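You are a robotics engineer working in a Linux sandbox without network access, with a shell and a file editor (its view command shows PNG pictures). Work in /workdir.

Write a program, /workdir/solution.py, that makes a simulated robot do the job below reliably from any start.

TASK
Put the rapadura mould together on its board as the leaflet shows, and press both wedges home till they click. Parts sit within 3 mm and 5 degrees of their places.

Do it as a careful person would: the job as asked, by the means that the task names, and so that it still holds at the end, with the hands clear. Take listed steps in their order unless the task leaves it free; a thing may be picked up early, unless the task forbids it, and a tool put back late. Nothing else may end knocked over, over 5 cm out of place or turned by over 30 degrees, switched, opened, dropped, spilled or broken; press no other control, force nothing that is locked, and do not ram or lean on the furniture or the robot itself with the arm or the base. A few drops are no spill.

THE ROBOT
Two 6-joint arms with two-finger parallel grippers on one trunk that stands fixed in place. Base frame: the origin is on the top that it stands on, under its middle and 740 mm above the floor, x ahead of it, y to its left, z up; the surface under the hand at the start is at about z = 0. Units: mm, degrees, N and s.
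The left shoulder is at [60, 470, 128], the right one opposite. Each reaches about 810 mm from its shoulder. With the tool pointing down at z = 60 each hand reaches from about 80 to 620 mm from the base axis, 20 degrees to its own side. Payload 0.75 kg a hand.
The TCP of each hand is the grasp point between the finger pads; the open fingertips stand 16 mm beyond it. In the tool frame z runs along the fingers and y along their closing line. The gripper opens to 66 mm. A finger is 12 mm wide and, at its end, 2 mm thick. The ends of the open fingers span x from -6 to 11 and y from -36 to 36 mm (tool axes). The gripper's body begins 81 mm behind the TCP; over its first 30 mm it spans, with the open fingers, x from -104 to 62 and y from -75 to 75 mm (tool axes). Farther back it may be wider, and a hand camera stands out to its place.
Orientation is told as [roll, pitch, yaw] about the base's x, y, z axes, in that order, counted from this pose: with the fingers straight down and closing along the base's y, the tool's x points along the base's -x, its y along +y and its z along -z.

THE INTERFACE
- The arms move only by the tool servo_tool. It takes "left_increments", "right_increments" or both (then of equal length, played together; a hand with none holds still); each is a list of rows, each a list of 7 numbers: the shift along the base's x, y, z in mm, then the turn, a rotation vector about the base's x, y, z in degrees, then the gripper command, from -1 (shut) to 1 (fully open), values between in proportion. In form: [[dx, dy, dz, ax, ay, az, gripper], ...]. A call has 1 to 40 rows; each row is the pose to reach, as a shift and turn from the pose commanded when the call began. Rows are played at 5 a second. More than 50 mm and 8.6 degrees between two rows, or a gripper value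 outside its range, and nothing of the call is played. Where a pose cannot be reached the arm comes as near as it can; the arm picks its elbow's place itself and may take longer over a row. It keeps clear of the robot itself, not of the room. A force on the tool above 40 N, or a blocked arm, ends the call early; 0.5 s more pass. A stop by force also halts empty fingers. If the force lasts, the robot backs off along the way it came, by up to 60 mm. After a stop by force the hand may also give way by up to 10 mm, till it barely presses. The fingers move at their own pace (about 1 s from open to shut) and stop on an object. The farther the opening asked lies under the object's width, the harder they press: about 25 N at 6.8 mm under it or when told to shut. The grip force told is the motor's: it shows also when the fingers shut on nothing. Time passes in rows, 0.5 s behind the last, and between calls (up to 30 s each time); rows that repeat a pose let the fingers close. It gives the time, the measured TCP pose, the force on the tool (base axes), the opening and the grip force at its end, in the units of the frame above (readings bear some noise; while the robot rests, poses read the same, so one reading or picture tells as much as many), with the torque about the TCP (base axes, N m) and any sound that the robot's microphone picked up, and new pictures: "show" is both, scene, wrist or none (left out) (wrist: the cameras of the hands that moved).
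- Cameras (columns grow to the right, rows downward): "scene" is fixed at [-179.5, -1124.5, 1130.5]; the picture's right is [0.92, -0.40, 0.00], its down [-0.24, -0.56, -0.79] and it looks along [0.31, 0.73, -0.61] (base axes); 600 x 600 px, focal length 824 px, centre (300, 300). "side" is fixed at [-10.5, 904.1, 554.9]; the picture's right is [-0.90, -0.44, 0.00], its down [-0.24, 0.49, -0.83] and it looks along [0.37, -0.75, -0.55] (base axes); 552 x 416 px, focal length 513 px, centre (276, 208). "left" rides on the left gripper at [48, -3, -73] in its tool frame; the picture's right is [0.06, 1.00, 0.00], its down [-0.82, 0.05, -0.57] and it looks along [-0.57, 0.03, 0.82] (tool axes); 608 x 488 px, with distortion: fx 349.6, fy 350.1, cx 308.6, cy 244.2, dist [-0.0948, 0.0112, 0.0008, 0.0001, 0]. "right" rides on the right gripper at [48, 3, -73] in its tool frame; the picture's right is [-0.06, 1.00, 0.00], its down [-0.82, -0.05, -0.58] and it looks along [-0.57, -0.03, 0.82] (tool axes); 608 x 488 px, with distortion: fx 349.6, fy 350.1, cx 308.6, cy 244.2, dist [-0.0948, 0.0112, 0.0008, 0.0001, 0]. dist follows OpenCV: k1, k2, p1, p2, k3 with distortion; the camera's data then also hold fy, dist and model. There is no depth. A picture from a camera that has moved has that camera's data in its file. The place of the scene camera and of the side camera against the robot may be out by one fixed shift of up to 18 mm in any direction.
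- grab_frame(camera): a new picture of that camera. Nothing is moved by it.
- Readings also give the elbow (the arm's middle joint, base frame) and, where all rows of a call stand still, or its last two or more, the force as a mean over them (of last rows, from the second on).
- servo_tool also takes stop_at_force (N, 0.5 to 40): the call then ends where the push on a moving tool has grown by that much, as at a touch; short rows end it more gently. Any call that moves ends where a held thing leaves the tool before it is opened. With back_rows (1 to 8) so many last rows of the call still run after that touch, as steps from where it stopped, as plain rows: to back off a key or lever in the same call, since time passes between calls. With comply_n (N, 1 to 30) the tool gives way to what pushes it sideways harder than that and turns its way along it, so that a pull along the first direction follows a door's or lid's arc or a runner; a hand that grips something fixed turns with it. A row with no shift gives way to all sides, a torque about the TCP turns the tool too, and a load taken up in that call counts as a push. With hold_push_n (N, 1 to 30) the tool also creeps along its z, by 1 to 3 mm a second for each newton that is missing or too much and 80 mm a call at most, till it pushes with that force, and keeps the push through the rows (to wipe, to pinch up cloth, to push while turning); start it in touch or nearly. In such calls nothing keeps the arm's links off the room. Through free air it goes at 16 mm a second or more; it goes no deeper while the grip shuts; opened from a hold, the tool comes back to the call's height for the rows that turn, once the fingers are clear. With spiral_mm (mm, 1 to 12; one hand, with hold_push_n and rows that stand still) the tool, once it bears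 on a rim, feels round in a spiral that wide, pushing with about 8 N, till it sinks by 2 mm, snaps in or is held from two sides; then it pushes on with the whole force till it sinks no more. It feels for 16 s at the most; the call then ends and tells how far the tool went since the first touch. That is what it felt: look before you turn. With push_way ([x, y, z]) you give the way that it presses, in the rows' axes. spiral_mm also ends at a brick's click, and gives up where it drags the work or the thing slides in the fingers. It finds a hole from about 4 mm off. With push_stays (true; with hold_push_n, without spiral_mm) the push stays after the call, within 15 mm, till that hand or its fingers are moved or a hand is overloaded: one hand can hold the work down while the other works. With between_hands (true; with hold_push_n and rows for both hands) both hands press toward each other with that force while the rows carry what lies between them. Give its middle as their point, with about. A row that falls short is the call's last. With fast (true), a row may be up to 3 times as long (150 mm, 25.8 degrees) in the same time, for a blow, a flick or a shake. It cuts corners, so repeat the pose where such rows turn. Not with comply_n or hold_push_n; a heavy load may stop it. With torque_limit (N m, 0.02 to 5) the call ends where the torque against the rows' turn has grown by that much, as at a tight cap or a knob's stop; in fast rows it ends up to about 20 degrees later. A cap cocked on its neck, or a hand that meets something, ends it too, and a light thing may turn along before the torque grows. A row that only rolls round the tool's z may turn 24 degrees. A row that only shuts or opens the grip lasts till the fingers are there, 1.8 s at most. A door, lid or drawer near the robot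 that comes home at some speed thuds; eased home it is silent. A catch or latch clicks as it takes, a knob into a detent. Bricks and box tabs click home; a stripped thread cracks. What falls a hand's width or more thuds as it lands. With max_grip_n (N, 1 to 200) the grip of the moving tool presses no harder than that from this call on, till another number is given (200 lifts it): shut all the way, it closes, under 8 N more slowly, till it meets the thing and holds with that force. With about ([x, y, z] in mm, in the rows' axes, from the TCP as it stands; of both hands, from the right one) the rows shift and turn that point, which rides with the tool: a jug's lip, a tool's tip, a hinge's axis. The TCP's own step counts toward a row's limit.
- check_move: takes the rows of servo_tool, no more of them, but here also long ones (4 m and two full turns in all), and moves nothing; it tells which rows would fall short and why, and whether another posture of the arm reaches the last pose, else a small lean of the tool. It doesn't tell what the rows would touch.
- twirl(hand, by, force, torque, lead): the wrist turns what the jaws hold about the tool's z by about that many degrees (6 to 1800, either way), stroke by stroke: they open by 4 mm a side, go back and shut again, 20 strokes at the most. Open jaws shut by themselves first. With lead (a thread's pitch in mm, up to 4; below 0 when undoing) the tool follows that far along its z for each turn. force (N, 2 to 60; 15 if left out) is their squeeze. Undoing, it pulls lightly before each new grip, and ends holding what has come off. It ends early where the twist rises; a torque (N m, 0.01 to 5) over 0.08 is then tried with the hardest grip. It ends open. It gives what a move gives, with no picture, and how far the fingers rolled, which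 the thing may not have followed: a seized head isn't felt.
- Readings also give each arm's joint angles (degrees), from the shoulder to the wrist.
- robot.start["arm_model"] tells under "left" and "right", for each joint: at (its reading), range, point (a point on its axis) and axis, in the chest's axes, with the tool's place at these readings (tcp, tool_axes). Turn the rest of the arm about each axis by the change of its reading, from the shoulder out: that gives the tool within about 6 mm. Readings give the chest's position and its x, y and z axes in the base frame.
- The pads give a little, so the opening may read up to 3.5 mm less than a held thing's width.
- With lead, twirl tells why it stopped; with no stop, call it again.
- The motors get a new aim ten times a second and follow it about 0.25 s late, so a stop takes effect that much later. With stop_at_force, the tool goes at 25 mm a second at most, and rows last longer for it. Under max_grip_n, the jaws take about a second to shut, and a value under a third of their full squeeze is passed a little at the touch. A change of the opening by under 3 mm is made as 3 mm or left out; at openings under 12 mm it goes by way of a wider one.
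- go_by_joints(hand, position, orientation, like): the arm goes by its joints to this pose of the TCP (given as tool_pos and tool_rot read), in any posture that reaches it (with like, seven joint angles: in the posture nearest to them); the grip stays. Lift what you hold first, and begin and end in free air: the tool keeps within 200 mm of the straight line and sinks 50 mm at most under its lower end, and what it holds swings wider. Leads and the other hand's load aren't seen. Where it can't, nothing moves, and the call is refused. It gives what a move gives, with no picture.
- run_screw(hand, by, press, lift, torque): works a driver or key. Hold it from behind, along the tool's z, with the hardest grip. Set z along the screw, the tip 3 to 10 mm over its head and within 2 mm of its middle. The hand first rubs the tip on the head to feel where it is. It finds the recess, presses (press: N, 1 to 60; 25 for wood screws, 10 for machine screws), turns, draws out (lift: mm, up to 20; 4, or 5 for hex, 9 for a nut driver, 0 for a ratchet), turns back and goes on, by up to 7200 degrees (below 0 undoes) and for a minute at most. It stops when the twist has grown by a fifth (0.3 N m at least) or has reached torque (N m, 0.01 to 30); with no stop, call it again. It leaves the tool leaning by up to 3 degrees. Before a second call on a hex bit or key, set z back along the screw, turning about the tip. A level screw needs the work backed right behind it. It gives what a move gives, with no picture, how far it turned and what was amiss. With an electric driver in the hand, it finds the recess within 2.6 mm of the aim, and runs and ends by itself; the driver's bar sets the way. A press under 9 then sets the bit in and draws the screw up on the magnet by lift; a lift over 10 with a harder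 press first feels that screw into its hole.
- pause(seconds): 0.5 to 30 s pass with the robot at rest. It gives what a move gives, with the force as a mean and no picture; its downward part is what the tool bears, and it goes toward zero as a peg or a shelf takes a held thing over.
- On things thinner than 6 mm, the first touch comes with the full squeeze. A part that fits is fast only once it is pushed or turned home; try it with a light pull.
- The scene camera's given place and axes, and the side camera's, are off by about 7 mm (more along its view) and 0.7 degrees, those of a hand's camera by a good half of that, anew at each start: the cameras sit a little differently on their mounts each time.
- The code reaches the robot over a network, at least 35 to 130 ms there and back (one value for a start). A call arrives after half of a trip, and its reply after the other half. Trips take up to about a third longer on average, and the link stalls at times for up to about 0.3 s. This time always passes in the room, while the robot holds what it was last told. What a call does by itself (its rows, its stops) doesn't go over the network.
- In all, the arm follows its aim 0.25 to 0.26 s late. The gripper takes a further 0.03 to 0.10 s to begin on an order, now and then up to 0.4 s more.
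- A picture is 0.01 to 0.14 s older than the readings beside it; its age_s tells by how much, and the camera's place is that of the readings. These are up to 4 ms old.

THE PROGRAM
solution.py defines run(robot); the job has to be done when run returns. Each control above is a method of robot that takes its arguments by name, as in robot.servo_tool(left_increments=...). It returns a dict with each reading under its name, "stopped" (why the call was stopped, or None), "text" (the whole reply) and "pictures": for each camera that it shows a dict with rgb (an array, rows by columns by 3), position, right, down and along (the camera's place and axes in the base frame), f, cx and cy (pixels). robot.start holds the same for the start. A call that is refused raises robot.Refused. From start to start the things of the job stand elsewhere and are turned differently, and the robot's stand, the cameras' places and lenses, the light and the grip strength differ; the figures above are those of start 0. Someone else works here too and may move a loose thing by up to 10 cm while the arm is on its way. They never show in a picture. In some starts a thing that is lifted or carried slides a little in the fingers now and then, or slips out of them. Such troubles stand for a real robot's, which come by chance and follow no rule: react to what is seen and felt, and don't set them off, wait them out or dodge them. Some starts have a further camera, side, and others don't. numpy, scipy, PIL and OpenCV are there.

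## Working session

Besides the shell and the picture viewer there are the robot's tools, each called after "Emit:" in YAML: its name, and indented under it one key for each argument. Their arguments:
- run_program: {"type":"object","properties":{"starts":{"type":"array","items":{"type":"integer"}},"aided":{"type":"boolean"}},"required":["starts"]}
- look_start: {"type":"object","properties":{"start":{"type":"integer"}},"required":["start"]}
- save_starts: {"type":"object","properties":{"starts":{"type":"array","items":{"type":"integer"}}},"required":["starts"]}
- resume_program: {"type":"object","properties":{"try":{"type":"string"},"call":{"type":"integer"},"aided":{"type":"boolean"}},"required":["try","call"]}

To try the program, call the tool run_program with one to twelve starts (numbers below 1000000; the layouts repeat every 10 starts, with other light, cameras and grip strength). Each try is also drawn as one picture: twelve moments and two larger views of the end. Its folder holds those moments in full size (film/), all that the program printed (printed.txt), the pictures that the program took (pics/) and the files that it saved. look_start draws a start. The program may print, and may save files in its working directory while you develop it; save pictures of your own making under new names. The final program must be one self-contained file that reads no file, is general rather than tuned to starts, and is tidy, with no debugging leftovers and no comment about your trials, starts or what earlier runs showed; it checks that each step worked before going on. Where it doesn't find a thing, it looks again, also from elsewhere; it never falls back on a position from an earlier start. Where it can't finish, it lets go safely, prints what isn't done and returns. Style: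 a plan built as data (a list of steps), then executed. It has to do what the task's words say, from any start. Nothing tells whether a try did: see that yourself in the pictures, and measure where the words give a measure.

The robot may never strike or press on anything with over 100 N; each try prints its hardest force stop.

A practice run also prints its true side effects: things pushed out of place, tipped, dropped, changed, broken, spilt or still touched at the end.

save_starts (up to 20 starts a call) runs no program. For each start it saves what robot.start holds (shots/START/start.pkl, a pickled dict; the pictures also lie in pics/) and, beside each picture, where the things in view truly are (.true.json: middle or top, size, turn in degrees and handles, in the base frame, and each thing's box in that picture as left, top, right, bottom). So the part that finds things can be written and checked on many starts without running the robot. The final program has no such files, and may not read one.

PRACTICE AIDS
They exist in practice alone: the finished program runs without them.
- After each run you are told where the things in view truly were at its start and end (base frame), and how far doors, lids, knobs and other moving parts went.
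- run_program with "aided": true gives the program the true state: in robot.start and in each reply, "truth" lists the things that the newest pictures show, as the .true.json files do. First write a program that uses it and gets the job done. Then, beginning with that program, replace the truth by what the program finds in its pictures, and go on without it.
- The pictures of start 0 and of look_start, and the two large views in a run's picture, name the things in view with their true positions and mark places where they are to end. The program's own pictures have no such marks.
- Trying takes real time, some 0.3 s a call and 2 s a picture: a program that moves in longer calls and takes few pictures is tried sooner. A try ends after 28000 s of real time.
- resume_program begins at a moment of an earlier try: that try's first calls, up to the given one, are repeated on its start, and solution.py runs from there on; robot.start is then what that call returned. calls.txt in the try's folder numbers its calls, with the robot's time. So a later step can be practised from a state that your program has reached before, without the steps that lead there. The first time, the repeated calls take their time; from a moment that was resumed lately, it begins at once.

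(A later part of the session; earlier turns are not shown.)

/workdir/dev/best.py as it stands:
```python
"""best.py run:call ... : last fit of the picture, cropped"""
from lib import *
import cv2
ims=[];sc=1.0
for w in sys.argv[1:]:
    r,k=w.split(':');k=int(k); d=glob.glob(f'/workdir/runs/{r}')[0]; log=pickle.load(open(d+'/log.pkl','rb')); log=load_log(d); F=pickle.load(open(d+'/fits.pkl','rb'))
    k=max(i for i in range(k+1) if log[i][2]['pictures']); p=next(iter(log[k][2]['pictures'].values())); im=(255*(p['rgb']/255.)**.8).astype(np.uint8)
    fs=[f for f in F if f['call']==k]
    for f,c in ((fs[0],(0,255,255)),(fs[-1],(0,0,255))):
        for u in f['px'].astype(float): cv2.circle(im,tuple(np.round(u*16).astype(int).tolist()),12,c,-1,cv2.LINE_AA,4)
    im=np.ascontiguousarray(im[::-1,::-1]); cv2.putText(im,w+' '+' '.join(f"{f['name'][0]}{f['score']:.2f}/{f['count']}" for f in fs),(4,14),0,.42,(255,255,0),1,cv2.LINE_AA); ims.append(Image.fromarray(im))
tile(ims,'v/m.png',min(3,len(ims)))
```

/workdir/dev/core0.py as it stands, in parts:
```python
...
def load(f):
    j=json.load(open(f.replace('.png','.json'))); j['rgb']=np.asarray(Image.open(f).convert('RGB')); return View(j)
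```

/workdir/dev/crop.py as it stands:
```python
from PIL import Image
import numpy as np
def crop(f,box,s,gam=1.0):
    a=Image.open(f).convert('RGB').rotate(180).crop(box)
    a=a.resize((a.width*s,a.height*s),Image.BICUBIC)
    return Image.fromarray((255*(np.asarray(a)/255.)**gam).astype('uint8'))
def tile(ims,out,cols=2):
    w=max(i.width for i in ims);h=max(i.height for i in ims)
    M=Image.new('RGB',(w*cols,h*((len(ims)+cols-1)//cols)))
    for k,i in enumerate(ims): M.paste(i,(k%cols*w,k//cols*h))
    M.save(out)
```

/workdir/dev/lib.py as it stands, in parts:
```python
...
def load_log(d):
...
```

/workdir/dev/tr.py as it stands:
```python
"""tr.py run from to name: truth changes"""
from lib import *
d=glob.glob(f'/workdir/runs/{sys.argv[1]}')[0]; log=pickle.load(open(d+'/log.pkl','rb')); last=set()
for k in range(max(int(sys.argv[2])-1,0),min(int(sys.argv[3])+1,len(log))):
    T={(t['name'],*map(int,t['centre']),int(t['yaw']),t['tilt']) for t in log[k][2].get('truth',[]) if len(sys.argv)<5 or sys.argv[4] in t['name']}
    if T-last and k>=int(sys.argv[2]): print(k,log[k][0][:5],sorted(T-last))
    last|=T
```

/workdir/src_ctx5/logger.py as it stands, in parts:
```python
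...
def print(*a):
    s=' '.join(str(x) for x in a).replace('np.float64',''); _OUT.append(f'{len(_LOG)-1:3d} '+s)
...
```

```bash
cd /workdir; for d in runs/020_*; do echo == $d $(grep -c "peck" $d/out.txt) pecks $(grep -c "hover" $d/out.txt) hovers; grep -E "TROUBLE|relay|slide|left the tool" $d/out.txt | cut -c1-170; done; for d in runs/019_*; do echo -n "$(grep -c "peck" $d/out.txt) "; done; echo;  sed -n '/press wedge 1/,$p' runs/020_start75/out.txt | grep -v "in seat"| cut -c1-170 | head -120
```

```text
== runs/020_start38 9 pecks 32 hovers
== runs/020_start43 11 pecks 57 hovers
 62    !! stopped in row 6 (left hand): the held thing left the tool; the commanded pose is now the measured one None 0.0 [437.9 537.2 136.9]
 62 stand long slat 2 in its groove: TROUBLE the long slat has slipped out of the fingers
129   relay left [435.  519.7   6.4] [([3.0, 14.0, 20.0], [0.0, -1.0, -0.0]), ([73.0, -14.0, 20.0], [0.0, 1.0, -0.0]), ([-3.0, 0.0, 36.0], [0.0, 0.0, -1.0])]
347    !! stopped in row 5 (right hand): the held thing left the tool; the commanded pose is now the measured one None 0.0 [329.1 -76.8  54.4]
347 lay cross slat 3 into its notches: TROUBLE the cross slat has slipped out of the fingers
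== runs/020_start64 7 pecks 35 hovers
198    !! stopped in row 7 (right hand): the held thing left the tool; the commanded pose is now the measured one None 0.0 [ 178.1 -135.2  155.2]
198 lay cross slat 3 into its notches: TROUBLE the cross slat has slipped out of the fingers
322    !! stopped in row 4 (right hand): the held thing left the tool; the commanded pose is now the measured one None 0.0 [339.7 -75.5  52.2]
322 lay cross slat 4 into its notches: TROUBLE the cross slat has slipped out of the fingers
519 press wedge 2 home: TROUBLE the wedge is not home in its seat
== runs/020_start66 7 pecks 23 hovers
 82    !! stopped in row 4 (left hand): the held thing left the tool; the commanded pose is now the measured one None 0.0 [368.6 444.1 101.6]
 82 stand long slat 3 in its groove: TROUBLE the long slat has slipped out of the fingers
== runs/020_start67 7 pecks 22 hovers
== runs/020_start69 9 pecks 32 hovers
== runs/020_start70 10 pecks 24 hovers
== runs/020_start72 7 pecks 11 hovers
== runs/020_start73 7 pecks 21 hovers
== runs/020_start75 8 pecks 19 hovers
320 press wedge 1 home: TROUBLE the right arm cannot reach [284.  31. 146.]
357 press wedge 1 home: TROUBLE the wedge is not where it was
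482 press wedge 1 home: TROUBLE the wedge is not home in its seat
557 press wedge 1 home: TROUBLE the right arm cannot reach [289.  32. 137.]
612 press wedge 1 home: TROUBLE the fingers did not shut on the wedge
648 press wedge 1 home: TROUBLE the wedge is not where it was
7 7 20 12 7 10 9 7 15 13 7 9 
307 press wedge 1 home
307   chose [ 463.3 -151.    37. ] [  3.   0.  57.   0.  -0. 180.] 0.1
311    take 45 [-2.9  2.3 -3.7 -0.5  1.1  0.4]
313    take 32 [ 0.1  0.5 -0.2  0.7  0.1  0.4]
316    gripped 29.0 [-0.5 -0.4  0.2]
320       still 0.45 slid 0.58 [ 1.1 -0.1  3.2 -0.1 -1.2 -0.1]
320       still 0.45 slid 0.63 [-14.2   0.    9.    0.   18.5   0. ]
320 press wedge 1 home: TROUBLE the right arm cannot reach [284.  31. 146.]
320 recover
328       still 0.5 slid 0.55 [-0.2 -0.   1.1  0.1  0.5  0. ]
328       still 0.5 slid 0.56 [  4.5   0.1 -14.2   0.1  -8.9   0.1]
353 press wedge 1 home
353   chose [ 300.8 -308.    31. ] [  3.   0.  57.   0.  -0. 180.] 0.1
357      confirm 0.4 46 [ 5.   7.9  0.2 -0.1  1.4  0.2]
357 press wedge 1 home: TROUBLE the wedge is not where it was
357 recover
384 press wedge 1 home
395      fallen? 0.45 256 [ 300.4 -289.    18.7] up [1.0, 0.01, 0.05]
395      fallen? 0.35 77 [ 351.8 -517.1  100.2] up [0.86, 0.51, -0.04]
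395      fallen? 0.64 34 [ 416.9 -511.4   96.2] up [-0.9, 0.43, 0.06]
395      fallen? 0.6 33 [ 224.8 -514.9   95. ] up [-0.9, -0.43, 0.08]
404   found wedge [((466.0), (-90.0), (37.0), -92)]
404   chose [466.  -90.3  37. ] [  3.   0.  57.   0.  -0. 180.] 0.1
410    take 45 [ 1.3  6.4  2.8  0.9 -1.  -0.2]
413    take 32 [ 0.2  1.3  0.9  0.3 -0.1  0.3]
418    gripped 29.0 [-0.2 -0.5  0.8]
422       still 0.55 slid 0.66 [-1.2  0.  -9.4  0.   3.2  0.1]
427       still 0.12 slid 0.27 [-0.   0.   0.9  0.  -1.1  0.1]
427       still 0.12 slid 0.5 [ 0.4  0.  -7.5 -0.   0.1 -0. ]
427    line up 1.5 [ 3.8 -0.7 36.4 -0.4 -0.6  0.1]
432       still 0.47 slid 0.5 [-0.8 -0.1  3.3 -0.   0.6 -0.1]
432       still 0.47 slid 0.51 [-2.7  0.  -5.8 -0.   0.6 -0.1]
432    line up 1.77 [ 1.7  1.9 42.6  0.3  0.1  0.1]
434       still 0.49 slid 0.48 [-1.3  0.1 -0.  -0.   0.5  0.1]
434       still 0.49 slid 0.53 [-2.4  0.1 -5.3  0.   0.5  0.1]
434    line up 1.09 [ 1.6 -0.4 42.9 -0.2  0.1 -0.3]
436    hover 0.5 0.47 [-0.   0.2  6.   0.3  0.4 -0.1] [ 6.4 14.5  1.4]
437    push 12 [-0.8  0.3 -9.3 -0.8  0.4 -0. ] [-0.8 -5.6  3.4]
438    push 16 [-1.  -0.3 -9.8 -0.6  0.3 -0. ] [-3.3 -4.4  6.1]
439    push 20 [-0.9 -0.2 -9.8 -1.   0.5 -0. ] [-2.5 -3.4 10.1]
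440    push 24 [-0.9 -0.  -9.9 -0.7  0.3 -0. ] [ 2.5  5.8 20.6]
441    push 28 [-0.9 -0.1 -9.8 -0.9  0.4 -0. ] [-3.8 -8.1 11. ]
442    push 32 [-0.9  0.  -9.9 -0.9  0.4 -0. ] [ -7.1 -12.1  14.1]
443    push 36 [-0.9  0.  -9.9 -0.9  0.3 -0. ] [ -6.9 -13.   16.1]
444    push 40 [ -0.8   0.  -10.   -1.    0.3  -0. ] [-1.7 -0.3 24.1]
449    line up 2.69 [-0.1  0.7 44.   0.2  0.6 -0. ]
454       still 0.47 slid 0.28 [-0.1  0.1 -0.3 -0.  -1.1 -0. ]
454       still 0.47 slid 0.48 [ 5.2 -0.1 -4.4 -0.  -6.3 -0.1]
454    line up 0.42 [ 2.1 -0.2 44.3  0.1  0.2  0.1]
456    hover 2 0.32 [ 1.7 -0.2  2.6 -0.  -0.1  0.1] [ 7.3 15.7  0.9]
457    push 12 [ 0.2  0.9 -6.1 -0.5  0.3 -0. ] [ 4.   8.1 15.4]
458    push 16 [ 0.2  0.9 -6.2 -0.4  0.2 -0. ] [ 0.6  3.3 17.9]
459    push 20 [ 0.1  0.9 -6.1 -0.4  0.2 -0. ] [-2.5 -5.6 12.6]
460    push 24 [ 0.2  0.9 -6.2 -0.6  0.3 -0. ] [ 1.8  4.3 19.1]
461    push 28 [ 0.2  0.9 -6.2 -0.6  0.3 -0. ] [-3.4 -5.9 16.8]
462    push 32 [ 0.1  0.9 -6.3 -0.4  0.1 -0.1] [-1.5 -2.9 21.4]
463    push 36 [ 0.1  1.  -6.3 -0.7  0.1 -0.1] [ 3.6  9.4 29. ]
464    push 40 [ 0.1  1.1 -6.4 -0.6  0.2 -0.1] [ 2.7  6.7 31.5]
466       still 0.11 slid 0.42 [ 0.4 -0.  -1.6  0.   1.5  0. ]
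466       still 0.11 slid 0.48 [ 4.1 -0.  -3.9 -0.  -6.  -0.1]
466    line up 0.92 [ 3.2 -0.7 43.2 -0.1 -0.2  0.1]
468    hover -1 0.57 [-1.4  0.6  5.5  0.1  0.3 -0.3] [ 5.8 11.7  2.1]
469    push 12 [-0.1 -0.1 -8.7 -0.8  0.2 -0. ] [ -3.6 -10.1   3.6]
470    push 16 [-0.2 -0.5 -8.8 -1.   0.2 -0. ] [-3.1 -8.5  9.3]
471    push 20 [-0.2 -0.2 -8.9 -0.9  0.2 -0. ] [ 0.5 -1.7 15.5]
472    push 24 [-0.2 -0.1 -9.  -0.9  0.2 -0. ] [ 4.1  7.4 22.2]
473    push 28 [-0.2 -0.  -9.  -1.   0.2 -0. ] [ -6.1 -12.3  14.8]
474    push 32 [-0.2  0.1 -9.  -1.1  0.3 -0. ] [ -6.1 -12.9  16. ]
475    push 36 [-0.1  0.2 -9.1 -0.9  0.3 -0. ] [-4.3 -9.9 21.6]
476    push 40 [-0.1  0.2 -9.1 -0.8  0.3 -0. ] [ -6.7 -15.8  20.8]
482 press wedge 1 home: TROUBLE the wedge is not home in its seat
482 recover
499 press wedge 1 home
513      fallen? 0.81 224 [291.   27.4  61.1] up [0.0, 0.0, 1.0]
524      fallen? 0.45 255 [ 299.5 -288.8   17.4] up [1.0, -0.02, 0.01]
524      fallen? 0.44 83 [ 363.1 -510.    88.9] up [-1.0, 0.0, 0.0]
524      fallen? 0.55 50 [ 421.4 -508.3   96. ] up [-0.9, -0.43, 0.1]
524      fallen? 0.63 39 [ 421.7 -506.2   97.1] up [-0.9, 0.4, 0.17]
533   found wedge [((291.0), (28.0), (61.0), -90), ((313.0), (-294.0), (37.0), 90)]
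533   chose [291.   27.6  60.8] [  3.   0.  57.   0.  -0. 180.] 0.5
537      confirm 0.95 63 [-0.9  0.5  0.3  0.2  0.9 -0.1]
537    take 45 [ 1.3  3.3  1.2  2.  -0.2 -0.4]
542      confirm 0.88 61 [ 0.3  0.1 -0.7  0.1 -0.6 -0.1]
542    take 32 [ 0.   0.7 -2.  -0.5  0.1  0. ]
548    gripped 29.0 [-1.1 -0.4 -5.1]
552       still 0.34 slid 0.47 [ 1.5  0.2  0.4  0.2 -1.2  0.1]
552       still 0.34 slid 0.5 [-6.3  0.  -0.8  0.1  5.1  0.1]
557       still 0.38 slid 0.51 [ 1.5  0.1  0.6  0.1 -1.2  0.1]
557       still 0.38 slid 0.6 [-6.8  0.1 -0.9  0.1  5.4  0.1]
557    line up 5.28 [-2.6 -1.3 35.  -0.4  4.9  0.3]
557 press wedge 1 home: TROUBLE the right arm cannot reach [289.  32. 137.]
557 recover
565       still 0.5 slid 0.65 [-27.3   0.    7.6   0.1  26.8   0.1]
591 press wedge 1 home
600   found wedge [((293.0), (32.0), (68.0), -90), ((311.0), (-294.0), (37.0), 90)]
600   chose [293.1  32.   68.3] [  5.4   0.   57.5  23.5  -0.  178.5] 1.7
606      confirm 0.7 76 [-6.6  1.1 11.2  1.6  3.1  0.6]
606    take 45 [-0.9  8.8 17.1  4.3 -1.7  0.3]
608      confirm 0.74 67 [-1.9 -1.1  2.1  0.2  1.2 -0. ]
608    take 32 [-1.2  1.5  1.8  1.5 -0.1 -0.1]
612    gripped 0.0 [-0.2  0.5 -0.1]
612 press wedge 1 home: TROUBLE the fingers did not shut on the wedge
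612 recover
639 press wedge 1 home
639   chose [294.1  31.8  66.8] [  5.4   0.   57.5  23.5  -0.  178.5] 1.7
646      confirm 0.61 73 [-3.2 -0.3 10.1  1.7 -0.8 -0.1]
646    take 45 [-3.3  9.5  9.6 -0.5 -1.7  0.2]
648      confirm 0.55 78 [-0.9 -1.1 -0.3  1.3 -1.7 -0.5]
648 press wedge 1 home: TROUBLE the wedge is not where it was
666 Not done: press wedge 1 home; press wedge 2 home; clear the hands
```

```bash
cd /workdir; python3 dev/best.py 020_start75:313 020_start75:320 020_start75:422 020_start75:427 020_start75:434 020_start75:552; cd dev; python3 tr.py 020_start75 311 360 wedge | grep -v holder | cut -c1-120 | head -30; python3 tr.py 020_start75 418 482 wedge | grep -v holder | cut -c1-120| head -30
```

```text
318 servo [('wedge', 469, -142, 134, -92, 1)]
319 servo [('wedge', 285, 23, 134, -90, 1)]
324 servo [('wedge', 285, 24, 134, -90, 1)]
327 servo [('wedge', 303, -311, 134, -90, 18)]
329 servo [('wedge', 303, -313, 43, -90, 18)]
330 servo [('wedge', 304, -312, 32, -90, 21)]
331 servo [('wedge', 304, -311, 32, -90, 22)]
332 servo [('wedge', 304, -289, 11, 90, 90)]
418 servo [('wedge', 467, -89, 37, -91, 0)]
419 servo [('wedge', 468, -89, 58, -91, 0)]
420 servo [('wedge', 463, -94, 136, -91, 0)]
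421 servo [('wedge', 289, 29, 134, -89, 0)]
423 servo [('wedge', 291, 26, 114, -89, 3)]
424 servo [('wedge', 291, 27, 112, -89, 4)]
425 servo [('wedge', 290, 27, 110, -89, 4)]
426 servo [('wedge', 290, 26, 108, -89, 4)]
428 servo [('wedge', 290, 28, 123, -90, 3)]
429 servo [('wedge', 292, 27, 110, -89, 4)]
430 servo [('wedge', 291, 29, 117, -90, 3)]
431 servo [('wedge', 292, 28, 114, -89, 3)]
433 servo [('wedge', 290, 28, 115, -90, 3)]
435 servo [('wedge', 289, 27, 92, -89, 3)]
436 servo [('wedge', 290, 28, 77, -89, 3)]
437 servo [('wedge', 289, 28, 68, -89, 3)]
438 servo [('wedge', 289, 27, 68, -90, 2)]
439 servo [('wedge', 289, 27, 68, -90, 3)]
444 servo [('wedge', 290, 27, 68, -90, 3)]
445 servo [('wedge', 291, 27, 118, -90, 1)]
446 servo [('wedge', 291, 27, 108, -90, 2)]
447 servo [('wedge', 290, 27, 119, -90, 1)]
448 servo [('wedge', 291, 29, 115, -90, 1)]
450 servo [('wedge', 289, 23, 112, -90, 3)]
451 servo [('wedge', 292, 29, 116, -89, 1)]
452 servo [('wedge', 291, 28, 116, -90, 1)]
453 servo [('wedge', 291, 27, 116, -89, 1)]
455 servo [('wedge', 291, 27, 89, -90, 2)]
456 servo [('wedge', 290, 26, 74, -90, 2)]
457 servo [('wedge', 291, 27, 68, -90, 2)]
```

View /workdir/v/m.png

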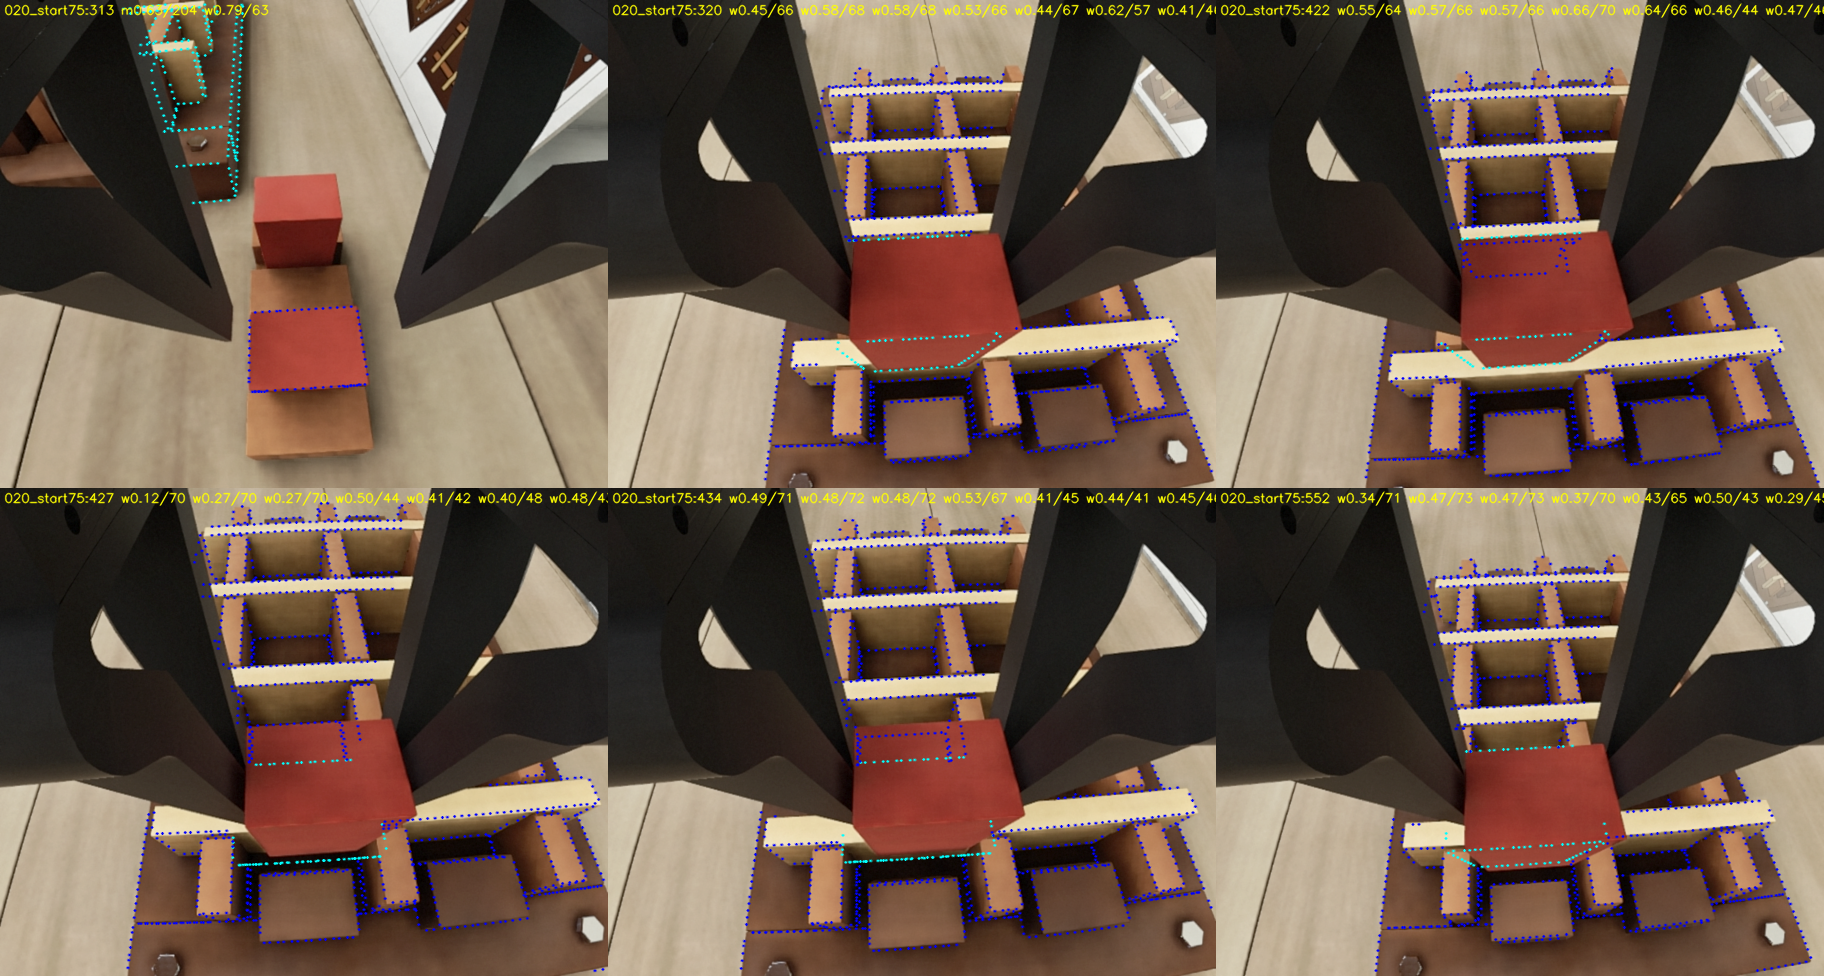

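```bash
cd /workdir/dev; python3 - <<'E'
from lib import *
import cv2
for d in sorted(glob.glob('/workdir/runs/0[12][890]_*')):
    if not os.path.exists(d+'/fits.pkl') or '/010' in d: continue
    F=pickle.load(open(d+'/fits.pkl','rb'))
    print(d[-11:],*[f"{f['score']:.2f}/{f['count']} {f['change'].round(1)}" for f in F[:2]])
d='/workdir/runs/020_start75'; log=load_log(d); F=pickle.load(open(d+'/fits.pkl','rb')); ims=[]
for f,c in zip(F[:2],('left','right')):
    im=log[0][2]['pictures'][c]['rgb'].copy()
    for u in f['px'].astype(float): cv2.circle(im,tuple(np.round(u*16).astype(int).tolist()),12,(0,255,255),-1,cv2.LINE_AA,4)
    ims.append(Image.fromarray(im[::-1,::-1]))
tile(ims,'/workdir/v/m.png',2)
E
```

```text
018_start20 0.93/145 [-1.8  0.9  5.  -0.1 -0.3  0.1] 0.93/146 [ 0.7 -5.4  3.2  0.1 -0.  -0.5]
018_start30 0.92/144 [ 1.8 -0.3  6.5  0.1 -0.1  0.2] 0.95/143 [-4.4 -0.5  6.9 -0.2 -0.3  0.1]
018_start31 0.93/142 [-0.9  1.   9.1  0.1  0.3  0.4] 0.95/142 [-0.1  3.5 -5.1 -0.1 -0.2 -0.4]
018_start38 0.96/144 [-1.8  2.   1.7  0.3  0.2 -0.1] 0.96/146 [ 1.6 -0.3  0.1 -0.1  0.2  0.1]
018_start41 0.95/143 [-2.6  0.1  1.7  0.1 -0.1  0.2] 0.93/149 [ 2.5  0.7  1.8 -0.2  0.1 -0.1]
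018_start43 0.94/143 [-3.4  1.6  1.4  0.2 -0.2  0.2] 0.94/144 [ 4.6  1.5 -7.3  0.   0.  -0.3]
018_start60 0.95/148 [ 3.7  0.4  0.2  0.3 -0.1  0.3] 0.96/143 [ 1.7 -1.7 -3.6 -0.  -0.1 -0.1]
018_start61 0.98/146 [-2.  -0.5  4.6  0.  -0.   0.2] 0.96/145 [-3.  -2.7  1.5  0.3 -0.  -0. ]
018_start62 0.94/147 [ 4.6 -1.8  0.5  0.  -0.1 -0.1] 0.94/143 [-1.8 -4.   6.7 -0.1  0.  -0.4]
018_start63 0.94/144 [-5.3 -0.9  5.4 -0.1  0.1  0.2] 0.95/147 [ 1.7  1.9  1.1 -0.3  0.2 -0.5]
018_start64 0.98/142 [-0.8  2.7 -2.   0.2 -0.  -0.1] 0.95/142 [ 1.9  0.8 -7.2 -0.2 -0.2 -0.2]
018_start65 0.94/148 [ 0.5  0.5  3.5  0.4 -0.1  0.3] 0.96/144 [ 2.9 -1.5 -5.2 -0.1 -0.2 -0.1]
019_start30 0.92/144 [ 1.8 -0.3  6.5  0.1 -0.1  0.2] 0.95/143 [-4.4 -0.5  6.9 -0.2 -0.3  0.1]
019_start38 0.96/144 [-1.8  2.   1.7  0.3  0.2 -0.1] 0.96/146 [ 1.6 -0.3  0.1 -0.1  0.2  0.1]
019_start43 0.94/143 [-3.4  1.6  1.4  0.2 -0.2  0.2] 0.94/144 [ 4.6  1.5 -7.3  0.   0.  -0.3]
019_start63 0.94/144 [-5.3 -0.9  5.4 -0.1  0.1  0.2] 0.95/147 [ 1.7  1.9  1.1 -0.3  0.2 -0.5]
019_start64 0.98/142 [-0.8  2.7 -2.   0.2 -0.  -0.1] 0.95/142 [ 1.9  0.8 -7.2 -0.2 -0.2 -0.2]
019_start65 0.94/148 [ 0.5  0.5  3.5  0.4 -0.1  0.3] 0.96/144 [ 2.9 -1.5 -5.2 -0.1 -0.2 -0.1]
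019_start66 0.93/144 [ 3.9 -0.9 -3.9  0.2 -0.   0.2] 0.97/141 [ 2.6  0.1 -7.7  0.  -0.2  0. ]
019_start67 0.98/142 [-0.3  0.2 -1.2  0.3 -0.1 -0.5] 0.96/143 [-1.3  3.5 -2.2 -0.6 -0.3  0. ]
019_start68 0.95/145 [-3.3 -1.1  2.6 -0.1  0.2  0.1] 0.90/140 [ 5.8 -4.6 -9.5 -0.1  0.1  0. ]
019_start69 0.97/145 [-2.  -1.   4.9  0.2 -0.1  0.3] 0.98/144 [-5.1 -0.3  2.6 -0.1 -0.1  0. ]
019_start70 0.94/144 [-3.7  3.8  6.2 -0.3 -0.   0. ] 0.95/144 [-2.4  2.7 -0.9 -0.2  0.2 -0.2]
019_start71 0.92/147 [ 1.8 -4.3  0.9  0.3 -0.2  0.4] 0.97/144 [-0.5  0.9 -2.9 -0.3  0.1 -0.3]
020_start38 0.96/144 [-1.8  2.   1.7  0.3  0.2 -0.1] 0.96/146 [ 1.6 -0.3  0.1 -0.1  0.2  0.1]
020_start43 0.94/143 [-3.4  1.6  1.4  0.2 -0.2  0.2] 0.94/144 [ 4.6  1.5 -7.3  0.   0.  -0.3]
020_start64 0.98/142 [-0.8  2.7 -2.   0.2 -0.  -0.1] 0.95/142 [ 1.9  0.8 -7.2 -0.2 -0.2 -0.2]
020_start66 0.93/144 [ 3.9 -0.9 -3.9  0.2 -0.   0.2] 0.97/141 [ 2.6  0.1 -7.7  0.  -0.2  0. ]
020_start67 0.98/142 [-0.3  0.2 -1.2  0.3 -0.1 -0.5] 0.96/143 [-1.3  3.5 -2.2 -0.6 -0.3  0. ]
020_start69 0.97/145 [-2.  -1.   4.9  0.2 -0.1  0.3] 0.98/144 [-5.1 -0.3  2.6 -0.1 -0.1  0. ]
020_start70 0.94/144 [-3.7  3.8  6.2 -0.3 -0.   0. ] 0.95/144 [-2.4  2.7 -0.9 -0.2  0.2 -0.2]
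020_start72 0.95/145 [-1.9 -4.7  4.8  0.2  0.   0. ] 0.97/145 [-0.2  5.6 -0.6 -0.   0.1 -0.3]
020_start73 0.92/146 [ 0.4  1.1  4.8 -0.1 -0.4  0.2] 0.92/146 [ 4.4 -1.8 -3.8 -0.2  0.2  0.2]
020_start75 0.95/145 [ 1.1  3.1 -0.2  0.1  0.1  0.5] 0.77/144 [ 10.   -0.2 -10.2   0.5   0.3   0.5]
```

View /workdir/v/m.png

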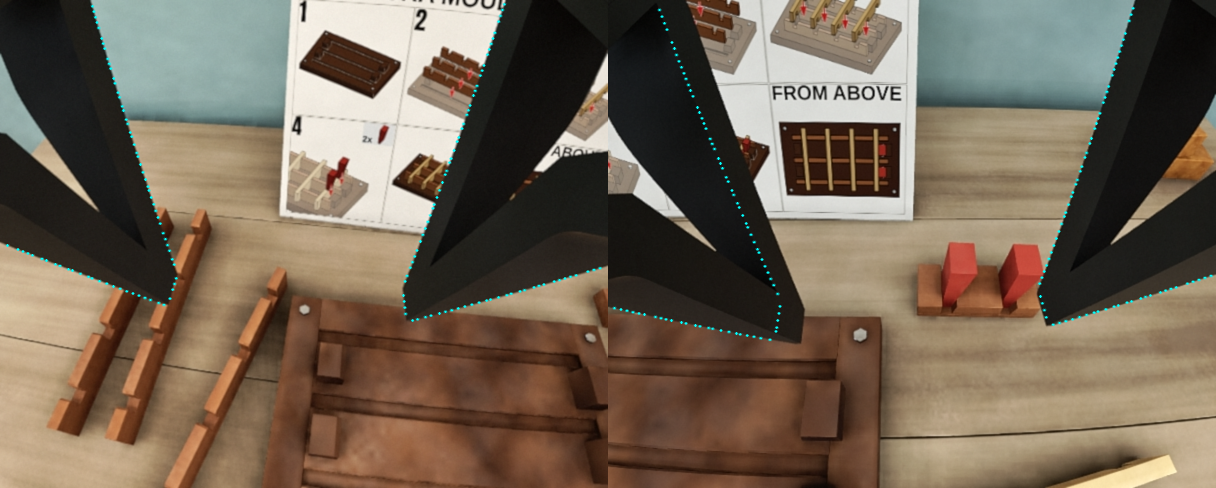

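Emit:
save_starts:
  starts: [1000,1001,1002,1003,1004,1005,1006,1007,1008,1009,1010,1011,1012,1013,1014,1015,1016,1017,1018,1019]

```text
shots/1000: start.pkl, pics/000_scene.true.json, pics/000_right.true.json, pics/000_left.true.json, pics/000_side.true.json
shots/1001: start.pkl, pics/000_scene.true.json, pics/000_right.true.json, pics/000_left.true.json, pics/000_side.true.json
shots/1002: start.pkl, pics/000_scene.true.json, pics/000_right.true.json, pics/000_left.true.json, pics/000_side.true.json
shots/1003: start.pkl, pics/000_scene.true.json, pics/000_right.true.json, pics/000_left.true.json, pics/000_side.true.json
shots/1004: start.pkl, pics/000_scene.true.json, pics/000_right.true.json, pics/000_left.true.json, pics/000_side.true.json
shots/1005: start.pkl, pics/000_scene.true.json, pics/000_right.true.json, pics/000_left.true.json, pics/000_side.true.json
shots/1006: start.pkl, pics/000_scene.true.json, pics/000_right.true.json, pics/000_left.true.json, pics/000_side.true.json
shots/1007: start.pkl, pics/000_scene.true.json, pics/000_right.true.json, pics/000_left.true.json, pics/000_side.true.json
shots/1008: start.pkl, pics/000_scene.true.json, pics/000_right.true.json, pics/000_left.true.json, pics/000_side.true.json
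shots/1009: start.pkl, pics/000_scene.true.json, pics/000_right.true.json, pics/000_left.true.json, pics/000_side.true.json
shots/1010: start.pkl, pics/000_scene.true.json, pics/000_right.true.json, pics/000_left.true.json, pics/000_side.true.json
shots/1011: start.pkl, pics/000_scene.true.json, pics/000_right.true.json, pics/000_left.true.json, pics/000_side.true.json
shots/1012: start.pkl, pics/000_scene.true.json, pics/000_right.true.json, pics/000_left.true.json, pics/000_side.true.json
shots/1013: start.pkl, pics/000_scene.true.json, pics/000_right.true.json, pics/000_left.true.json, pics/000_side.true.json
shots/1014: start.pkl, pics/000_scene.true.json, pics/000_right.true.json, pics/000_left.true.json, pics/000_side.true.json
shots/1015: start.pkl, pics/000_scene.true.json, pics/000_right.true.json, pics/000_left.true.json, pics/000_side.true.json
shots/1016: start.pkl, pics/000_scene.true.json, pics/000_right.true.json, pics/000_left.true.json, pics/000_side.true.json
shots/1017: start.pkl, pics/000_scene.true.json, pics/000_right.true.json, pics/000_left.true.json, pics/000_side.true.json
shots/1018: start.pkl, pics/000_scene.true.json, pics/000_right.true.json, pics/000_left.true.json, pics/000_side.true.json
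shots/1019: start.pkl, pics/000_scene.true.json, pics/000_right.true.json, pics/000_left.true.json, pics/000_side.true.json
```

Emit:
save_starts:
  starts: [1020,1021,1022,1023,1024,1025,1026,1027,1028,1029,1030,1031,1032,1033,1034,1035,1036,1037,1038,1039]

```text
shots/1020: start.pkl, pics/000_scene.true.json, pics/000_right.true.json, pics/000_left.true.json, pics/000_side.true.json
shots/1021: start.pkl, pics/000_scene.true.json, pics/000_right.true.json, pics/000_left.true.json, pics/000_side.true.json
shots/1022: start.pkl, pics/000_scene.true.json, pics/000_right.true.json, pics/000_left.true.json, pics/000_side.true.json
shots/1023: start.pkl, pics/000_scene.true.json, pics/000_right.true.json, pics/000_left.true.json, pics/000_side.true.json
shots/1024: start.pkl, pics/000_scene.true.json, pics/000_right.true.json, pics/000_left.true.json, pics/000_side.true.json
shots/1025: start.pkl, pics/000_scene.true.json, pics/000_right.true.json, pics/000_left.true.json, pics/000_side.true.json
shots/1026: start.pkl, pics/000_scene.true.json, pics/000_right.true.json, pics/000_left.true.json, pics/000_side.true.json
shots/1027: start.pkl, pics/000_scene.true.json, pics/000_right.true.json, pics/000_left.true.json, pics/000_side.true.json
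shots/1028: start.pkl, pics/000_scene.true.json, pics/000_right.true.json, pics/000_left.true.json, pics/000_side.true.json
shots/1029: start.pkl, pics/000_scene.true.json, pics/000_right.true.json, pics/000_left.true.json, pics/000_side.true.json
shots/1030: start.pkl, pics/000_scene.true.json, pics/000_right.true.json, pics/000_left.true.json, pics/000_side.true.json
shots/1031: start.pkl, pics/000_scene.true.json, pics/000_right.true.json, pics/000_left.true.json, pics/000_side.true.json
shots/1032: start.pkl, pics/000_scene.true.json, pics/000_right.true.json, pics/000_left.true.json, pics/000_side.true.json
shots/1033: start.pkl, pics/000_scene.true.json, pics/000_right.true.json, pics/000_left.true.json, pics/000_side.true.json
shots/1034: start.pkl, pics/000_scene.true.json, pics/000_right.true.json, pics/000_left.true.json, pics/000_side.true.json
shots/1035: start.pkl, pics/000_scene.true.json, pics/000_right.true.json, pics/000_left.true.json, pics/000_side.true.json
shots/1036: start.pkl, pics/000_scene.true.json, pics/000_right.true.json, pics/000_left.true.json, pics/000_side.true.json
shots/1037: start.pkl, pics/000_scene.true.json, pics/000_right.true.json, pics/000_left.true.json, pics/000_side.true.json
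shots/1038: start.pkl, pics/000_scene.true.json, pics/000_right.true.json, pics/000_left.true.json, pics/000_side.true.json
shots/1039: start.pkl, pics/000_scene.true.json, pics/000_right.true.json, pics/000_left.true.json, pics/000_side.true.json
```

```bash
cd /workdir; sed -n '/press wedge 2/,$p' runs/020_start64/out.txt | cut -c1-130 | head -64; cd dev; python3 tr.py 020_start64 470 519 wedge | grep -v holder | cut -c1-120| head -30
```

```text
430 press wedge 2 home
430   chose [472.2  -9.9  37. ] [11.2  0.  55.9  0.  15.   0. ] 3.5
437    take 45 [ -6.8   1.8 -10.7  -0.8   2.    0.3]
442    take 32 [-0.6 -1.7 -6.3 -0.6  1.2 -0.1]
448    gripped 28.7 [ 0.7  0.7 -2.2]
452       still 0.7 slid 0.8 [-0.9 -0.1 -0.6 -0.1  1.  -0.1]
457    line up 0.98 [ 1.6 -0.3 41.6  0.   0.2 -0. ]
459    hover 0.5 2.54 [ 2.1  0.3  6.4  0.4  0.4 -0.3] [0.8 1.6 1.7]
460    hover 0.5 2.81 [ 2.4 -0.9  4.8  0.1  0.3 -0.2] [-3.2 -5.4 -0.2]
461    hover 0.5 2.68 [ 2.3 -0.8  4.8  0.1  0.3 -0.2] [-3.  -4.9 -0.6]
462    hover 0.5 2.59 [ 2.2 -0.8  4.8  0.1  0.3 -0.2] [-2.7 -4.5 -0.3]
463    hover 0.5 2.47 [ 2.1 -0.7  4.8  0.1  0.3 -0.2] [-3.9 -5.  -0.2]
464    push 12 [-1.4  0.2 -5.5  0.  -0.1 -0. ] [2.  5.4 4. ]
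465    push 16 [-1.9  0.2 -6.6  0.   0.1 -0. ] [1.7 4.3 8.3]
466    push 20 [-1.9  0.2 -6.6  0.   0.2 -0.1] [-4.2 -4.7  6.9]
467    push 24 [-1.7  0.2 -6.7  0.   0.2 -0.1] [ 1.7  3.9 14.1]
468    push 28 [-1.6  0.2 -6.8  0.   0.2 -0. ] [ 0.4  2.2 16.5]
469    push 32 [-1.5  0.3 -6.7 -0.1  0.3 -0. ] [-6.1 -7.6 12.7]
470    push 36 [-1.5  0.6 -6.8  0.   0.4 -0.1] [ 1.   0.5 21.7]
471    push 40 [-1.4  0.9 -6.8  0.   0.4 -0.2] [-2.7 -2.9 20.7]
474       still 0.38 slid 0.76 [-2.   0.   0.6  0.   2.2  0. ]
474    line up 1.95 [ 0.6  0.  43.  -0.   2.3 -0.2]
479    line up 1.05 [ 1.5  0.  45.8  0.2  0.3  0.2]
481    hover 2 2.1 [ 2.6 -1.9  3.1 -0.1  0.2 -0.2] [3.1 3.9 2.6]
482    hover 2 1.46 [ 2.6 -1.1  2.5  0.1  0.2  0. ] [2.8 4.6 2.3]
483    hover 2 1.42 [ 2.6 -1.1  2.2  0.1  0.2  0. ] [2.2 4.6 1.9]
484    hover 2 1.48 [ 2.6 -1.2  2.   0.1  0.2  0.1] [3.1 3.2 2.1]
485    hover 2 1.7 [ 2.7 -1.4  2.4  0.2  0.1  0. ] [-4.2 -5.5 -2.2]
486    push 12 [-1.4  0.7 -4.3  0.1  0.2 -0. ] [2.8 4.5 7.8]
487    push 16 [-1.3  0.7 -4.3  0.2  0.3 -0.1] [ 2.   3.5 12.6]
488    push 20 [-1.2  0.8 -4.4  0.2  0.3 -0.1] [ 4.8  7.6 16.3]
489    push 24 [-1.1  0.8 -4.4  0.2  0.3 -0.1] [ 4.1  5.5 17.8]
490    push 28 [-1.1  0.8 -4.5  0.2  0.3 -0.2] [ 1.  -0.6 17.3]
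491    push 32 [-1.1  0.8 -4.5  0.2  0.3 -0.2] [ 0.2 -0.4 19.3]
492    push 36 [-1.1  0.8 -4.5  0.2  0.3 -0.2] [-4.4 -6.9 17.9]
493    push 40 [-1.1  1.  -4.6  0.3  0.3 -0.1] [ 2.   2.8 26.3]
496       still 0.37 slid 0.81 [-2.4  0.   0.4 -0.   2.8 -0. ]
496    line up 2.54 [-0.  -0.4 43.8 -0.1  2.9  0. ]
499    line up 0.43 [ 2.1  0.1 43.3  0.  -0.   0.1]
501    hover -1 2.68 [ 0.3 -1.5  5.3  0.1  0.1  0.1] [1.4 3.  2.1]
502    hover -1 1.66 [-0.2 -0.9  3.4  0.2  0.3  0.1] [-7.  -9.9 -3.1]
503    hover -1 1.52 [-0.4 -0.9  3.5  0.2  0.3  0.1] [-3.5 -4.8  0. ]
504    hover -1 1.47 [-0.4 -0.8  3.5  0.2  0.3  0.1] [-2.6 -4.1 -0.8]
505    hover -1 1.59 [-0.8 -1.1  5.   0.1  0.3 -0.2] [ -7.3 -10.8  -2.5]
506    push 12 [-0.5 -0.9 -5.3 -0.4  0.2 -0.1] [-2.8 -5.   4.6]
507    push 16 [-0.3 -0.6 -5.4 -0.4  0.2 -0.1] [-5.8 -9.6  4.2]
508    push 20 [-0.2 -0.5 -5.3 -0.3  0.2 -0.1] [ 3.4  3.8 16.1]
509    push 24 [-0.1 -0.4 -5.3 -0.2  0.3 -0.1] [-4.2 -6.1 10.3]
510    push 28 [-0.1 -0.3 -5.4 -0.2  0.3 -0.1] [-4.6 -6.8 15.2]
511    push 32 [-0.   0.  -6.8 -0.3  0.4 -0.1] [-0.1 -2.5 17.9]
512    push 36 [ 0.1  0.  -6.8 -0.3  0.4 -0.1] [-4.1 -6.9 14.9]
513    push 40 [ 0.1  0.2 -6.8 -0.2  0.4 -0.1] [ 3.3  2.8 24.9]
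519      in seat 0.84 58 [-0.6 -1.9  0.5 -0.3  4.5 -0. ]
519 press wedge 2 home: TROUBLE the wedge is not home in its seat
519 recover
527 press wedge 2 home
527   chose [351.1  25.7  60.5] [  5.4   0.   57.5  23.5  -0.  178.5] 3.4
534      confirm 0.93 57 [-1.1  0.   0.1 -0.   1.1 -0. ]
534    take 45 [ 0.5  0.1 -2.2  1.  -0.2 -0.1]
540    gripped 29.0 [-0.4  1.  -0.5]
544       still 0.61 slid 0.79 [ 0.8 -0.1 -0.9 -0.  -1.4 -0. ]
549       still 0.73 slid 0.81 [-0.9  0.1  0.2  0.1  1.  -0.1]
549    line up 1.98 [ 1.2  1.7 42.   0.4  0.2 -0.4]
553       still 0.72 slid 0.8 [-0.9  0.   0.2  0.1  0.9 -0.1]
471 servo [('wedge', 349, 28, 61, -90, 0)]
472 servo [('wedge', 353, 27, 108, -90, 2)]
473 servo [('wedge', 352, 27, 105, -90, 2)]
475 servo [('wedge', 352, 28, 105, -90, 1)]
476 servo [('wedge', 353, 28, 107, -90, 1)]
477 servo [('wedge', 354, 27, 108, -90, 1)]
478 servo [('wedge', 352, 27, 109, -90, 1)]
480 servo [('wedge', 351, 26, 81, -90, 1)]
481 servo [('wedge', 350, 26, 66, -90, 0)]
482 servo [('wedge', 351, 26, 65, -90, 0)]
485 servo [('wedge', 350, 26, 65, -90, 1)]
494 servo [('wedge', 352, 26, 104, -90, 2)]
495 servo [('wedge', 352, 28, 106, -90, 3)]
497 servo [('wedge', 350, 28, 106, -90, 0)]
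498 servo [('wedge', 352, 27, 106, -90, 1)]
500 servo [('wedge', 351, 26, 80, -90, 0)]
501 servo [('wedge', 351, 29, 68, -90, 0)]
502 servo [('wedge', 351, 29, 66, -90, 0)]
506 servo [('wedge', 350, 28, 62, -90, 0)]
507 servo [('wedge', 350, 29, 62, -90, 0)]
508 servo [('wedge', 351, 29, 62, -90, 0)]
511 servo [('wedge', 351, 29, 61, -90, 0)]
512 servo [('wedge', 351, 30, 61, -90, 0)]
515 servo [('wedge', 351, 27, 61, -90, 5)]
```

```bash
cd /workdir && ls src && wc -l src/*.py && cat build.sh && cp -r src src_ctx6
```

```text
logger.py
p1_geometry.py
p2_shapes.py
p2_vision.py
p3_arm.py
p4_estimate.py
p5_scene.py
p5b_fallen.py
p6_grasp.py
p7_job.py
stub_est.py
x_check.py
x_drop.py
x_drop2.py
x_fric.py
x_survey.py
   35 src/logger.py
   92 src/p1_geometry.py
  129 src/p2_shapes.py
  202 src/p2_vision.py
  264 src/p3_arm.py
   56 src/p4_estimate.py
  278 src/p5_scene.py
  106 src/p5b_fallen.py
  213 src/p6_grasp.py
  511 src/p7_job.py
    6 src/stub_est.py
   12 src/x_check.py
   25 src/x_drop.py
   17 src/x_drop2.py
   11 src/x_fric.py
   18 src/x_survey.py
 1975 total
#!/bin/bash
cd /workdir; cat src/p1_geometry.py src/p2_shapes.py src/p2_vision.py src/p3_arm.py src/p4_estimate.py src/p5_scene.py src/p5b_fallen.py src/p6_grasp.py src/p7_job.py > solution.py
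if [ "$1" = final ]; then python3 dev/strip.py; else if [ -n "$1" ]; then cat src/$1.py >> solution.py; fi; cat src/logger.py >> solution.py; fi
python3 -c "import solution"
```

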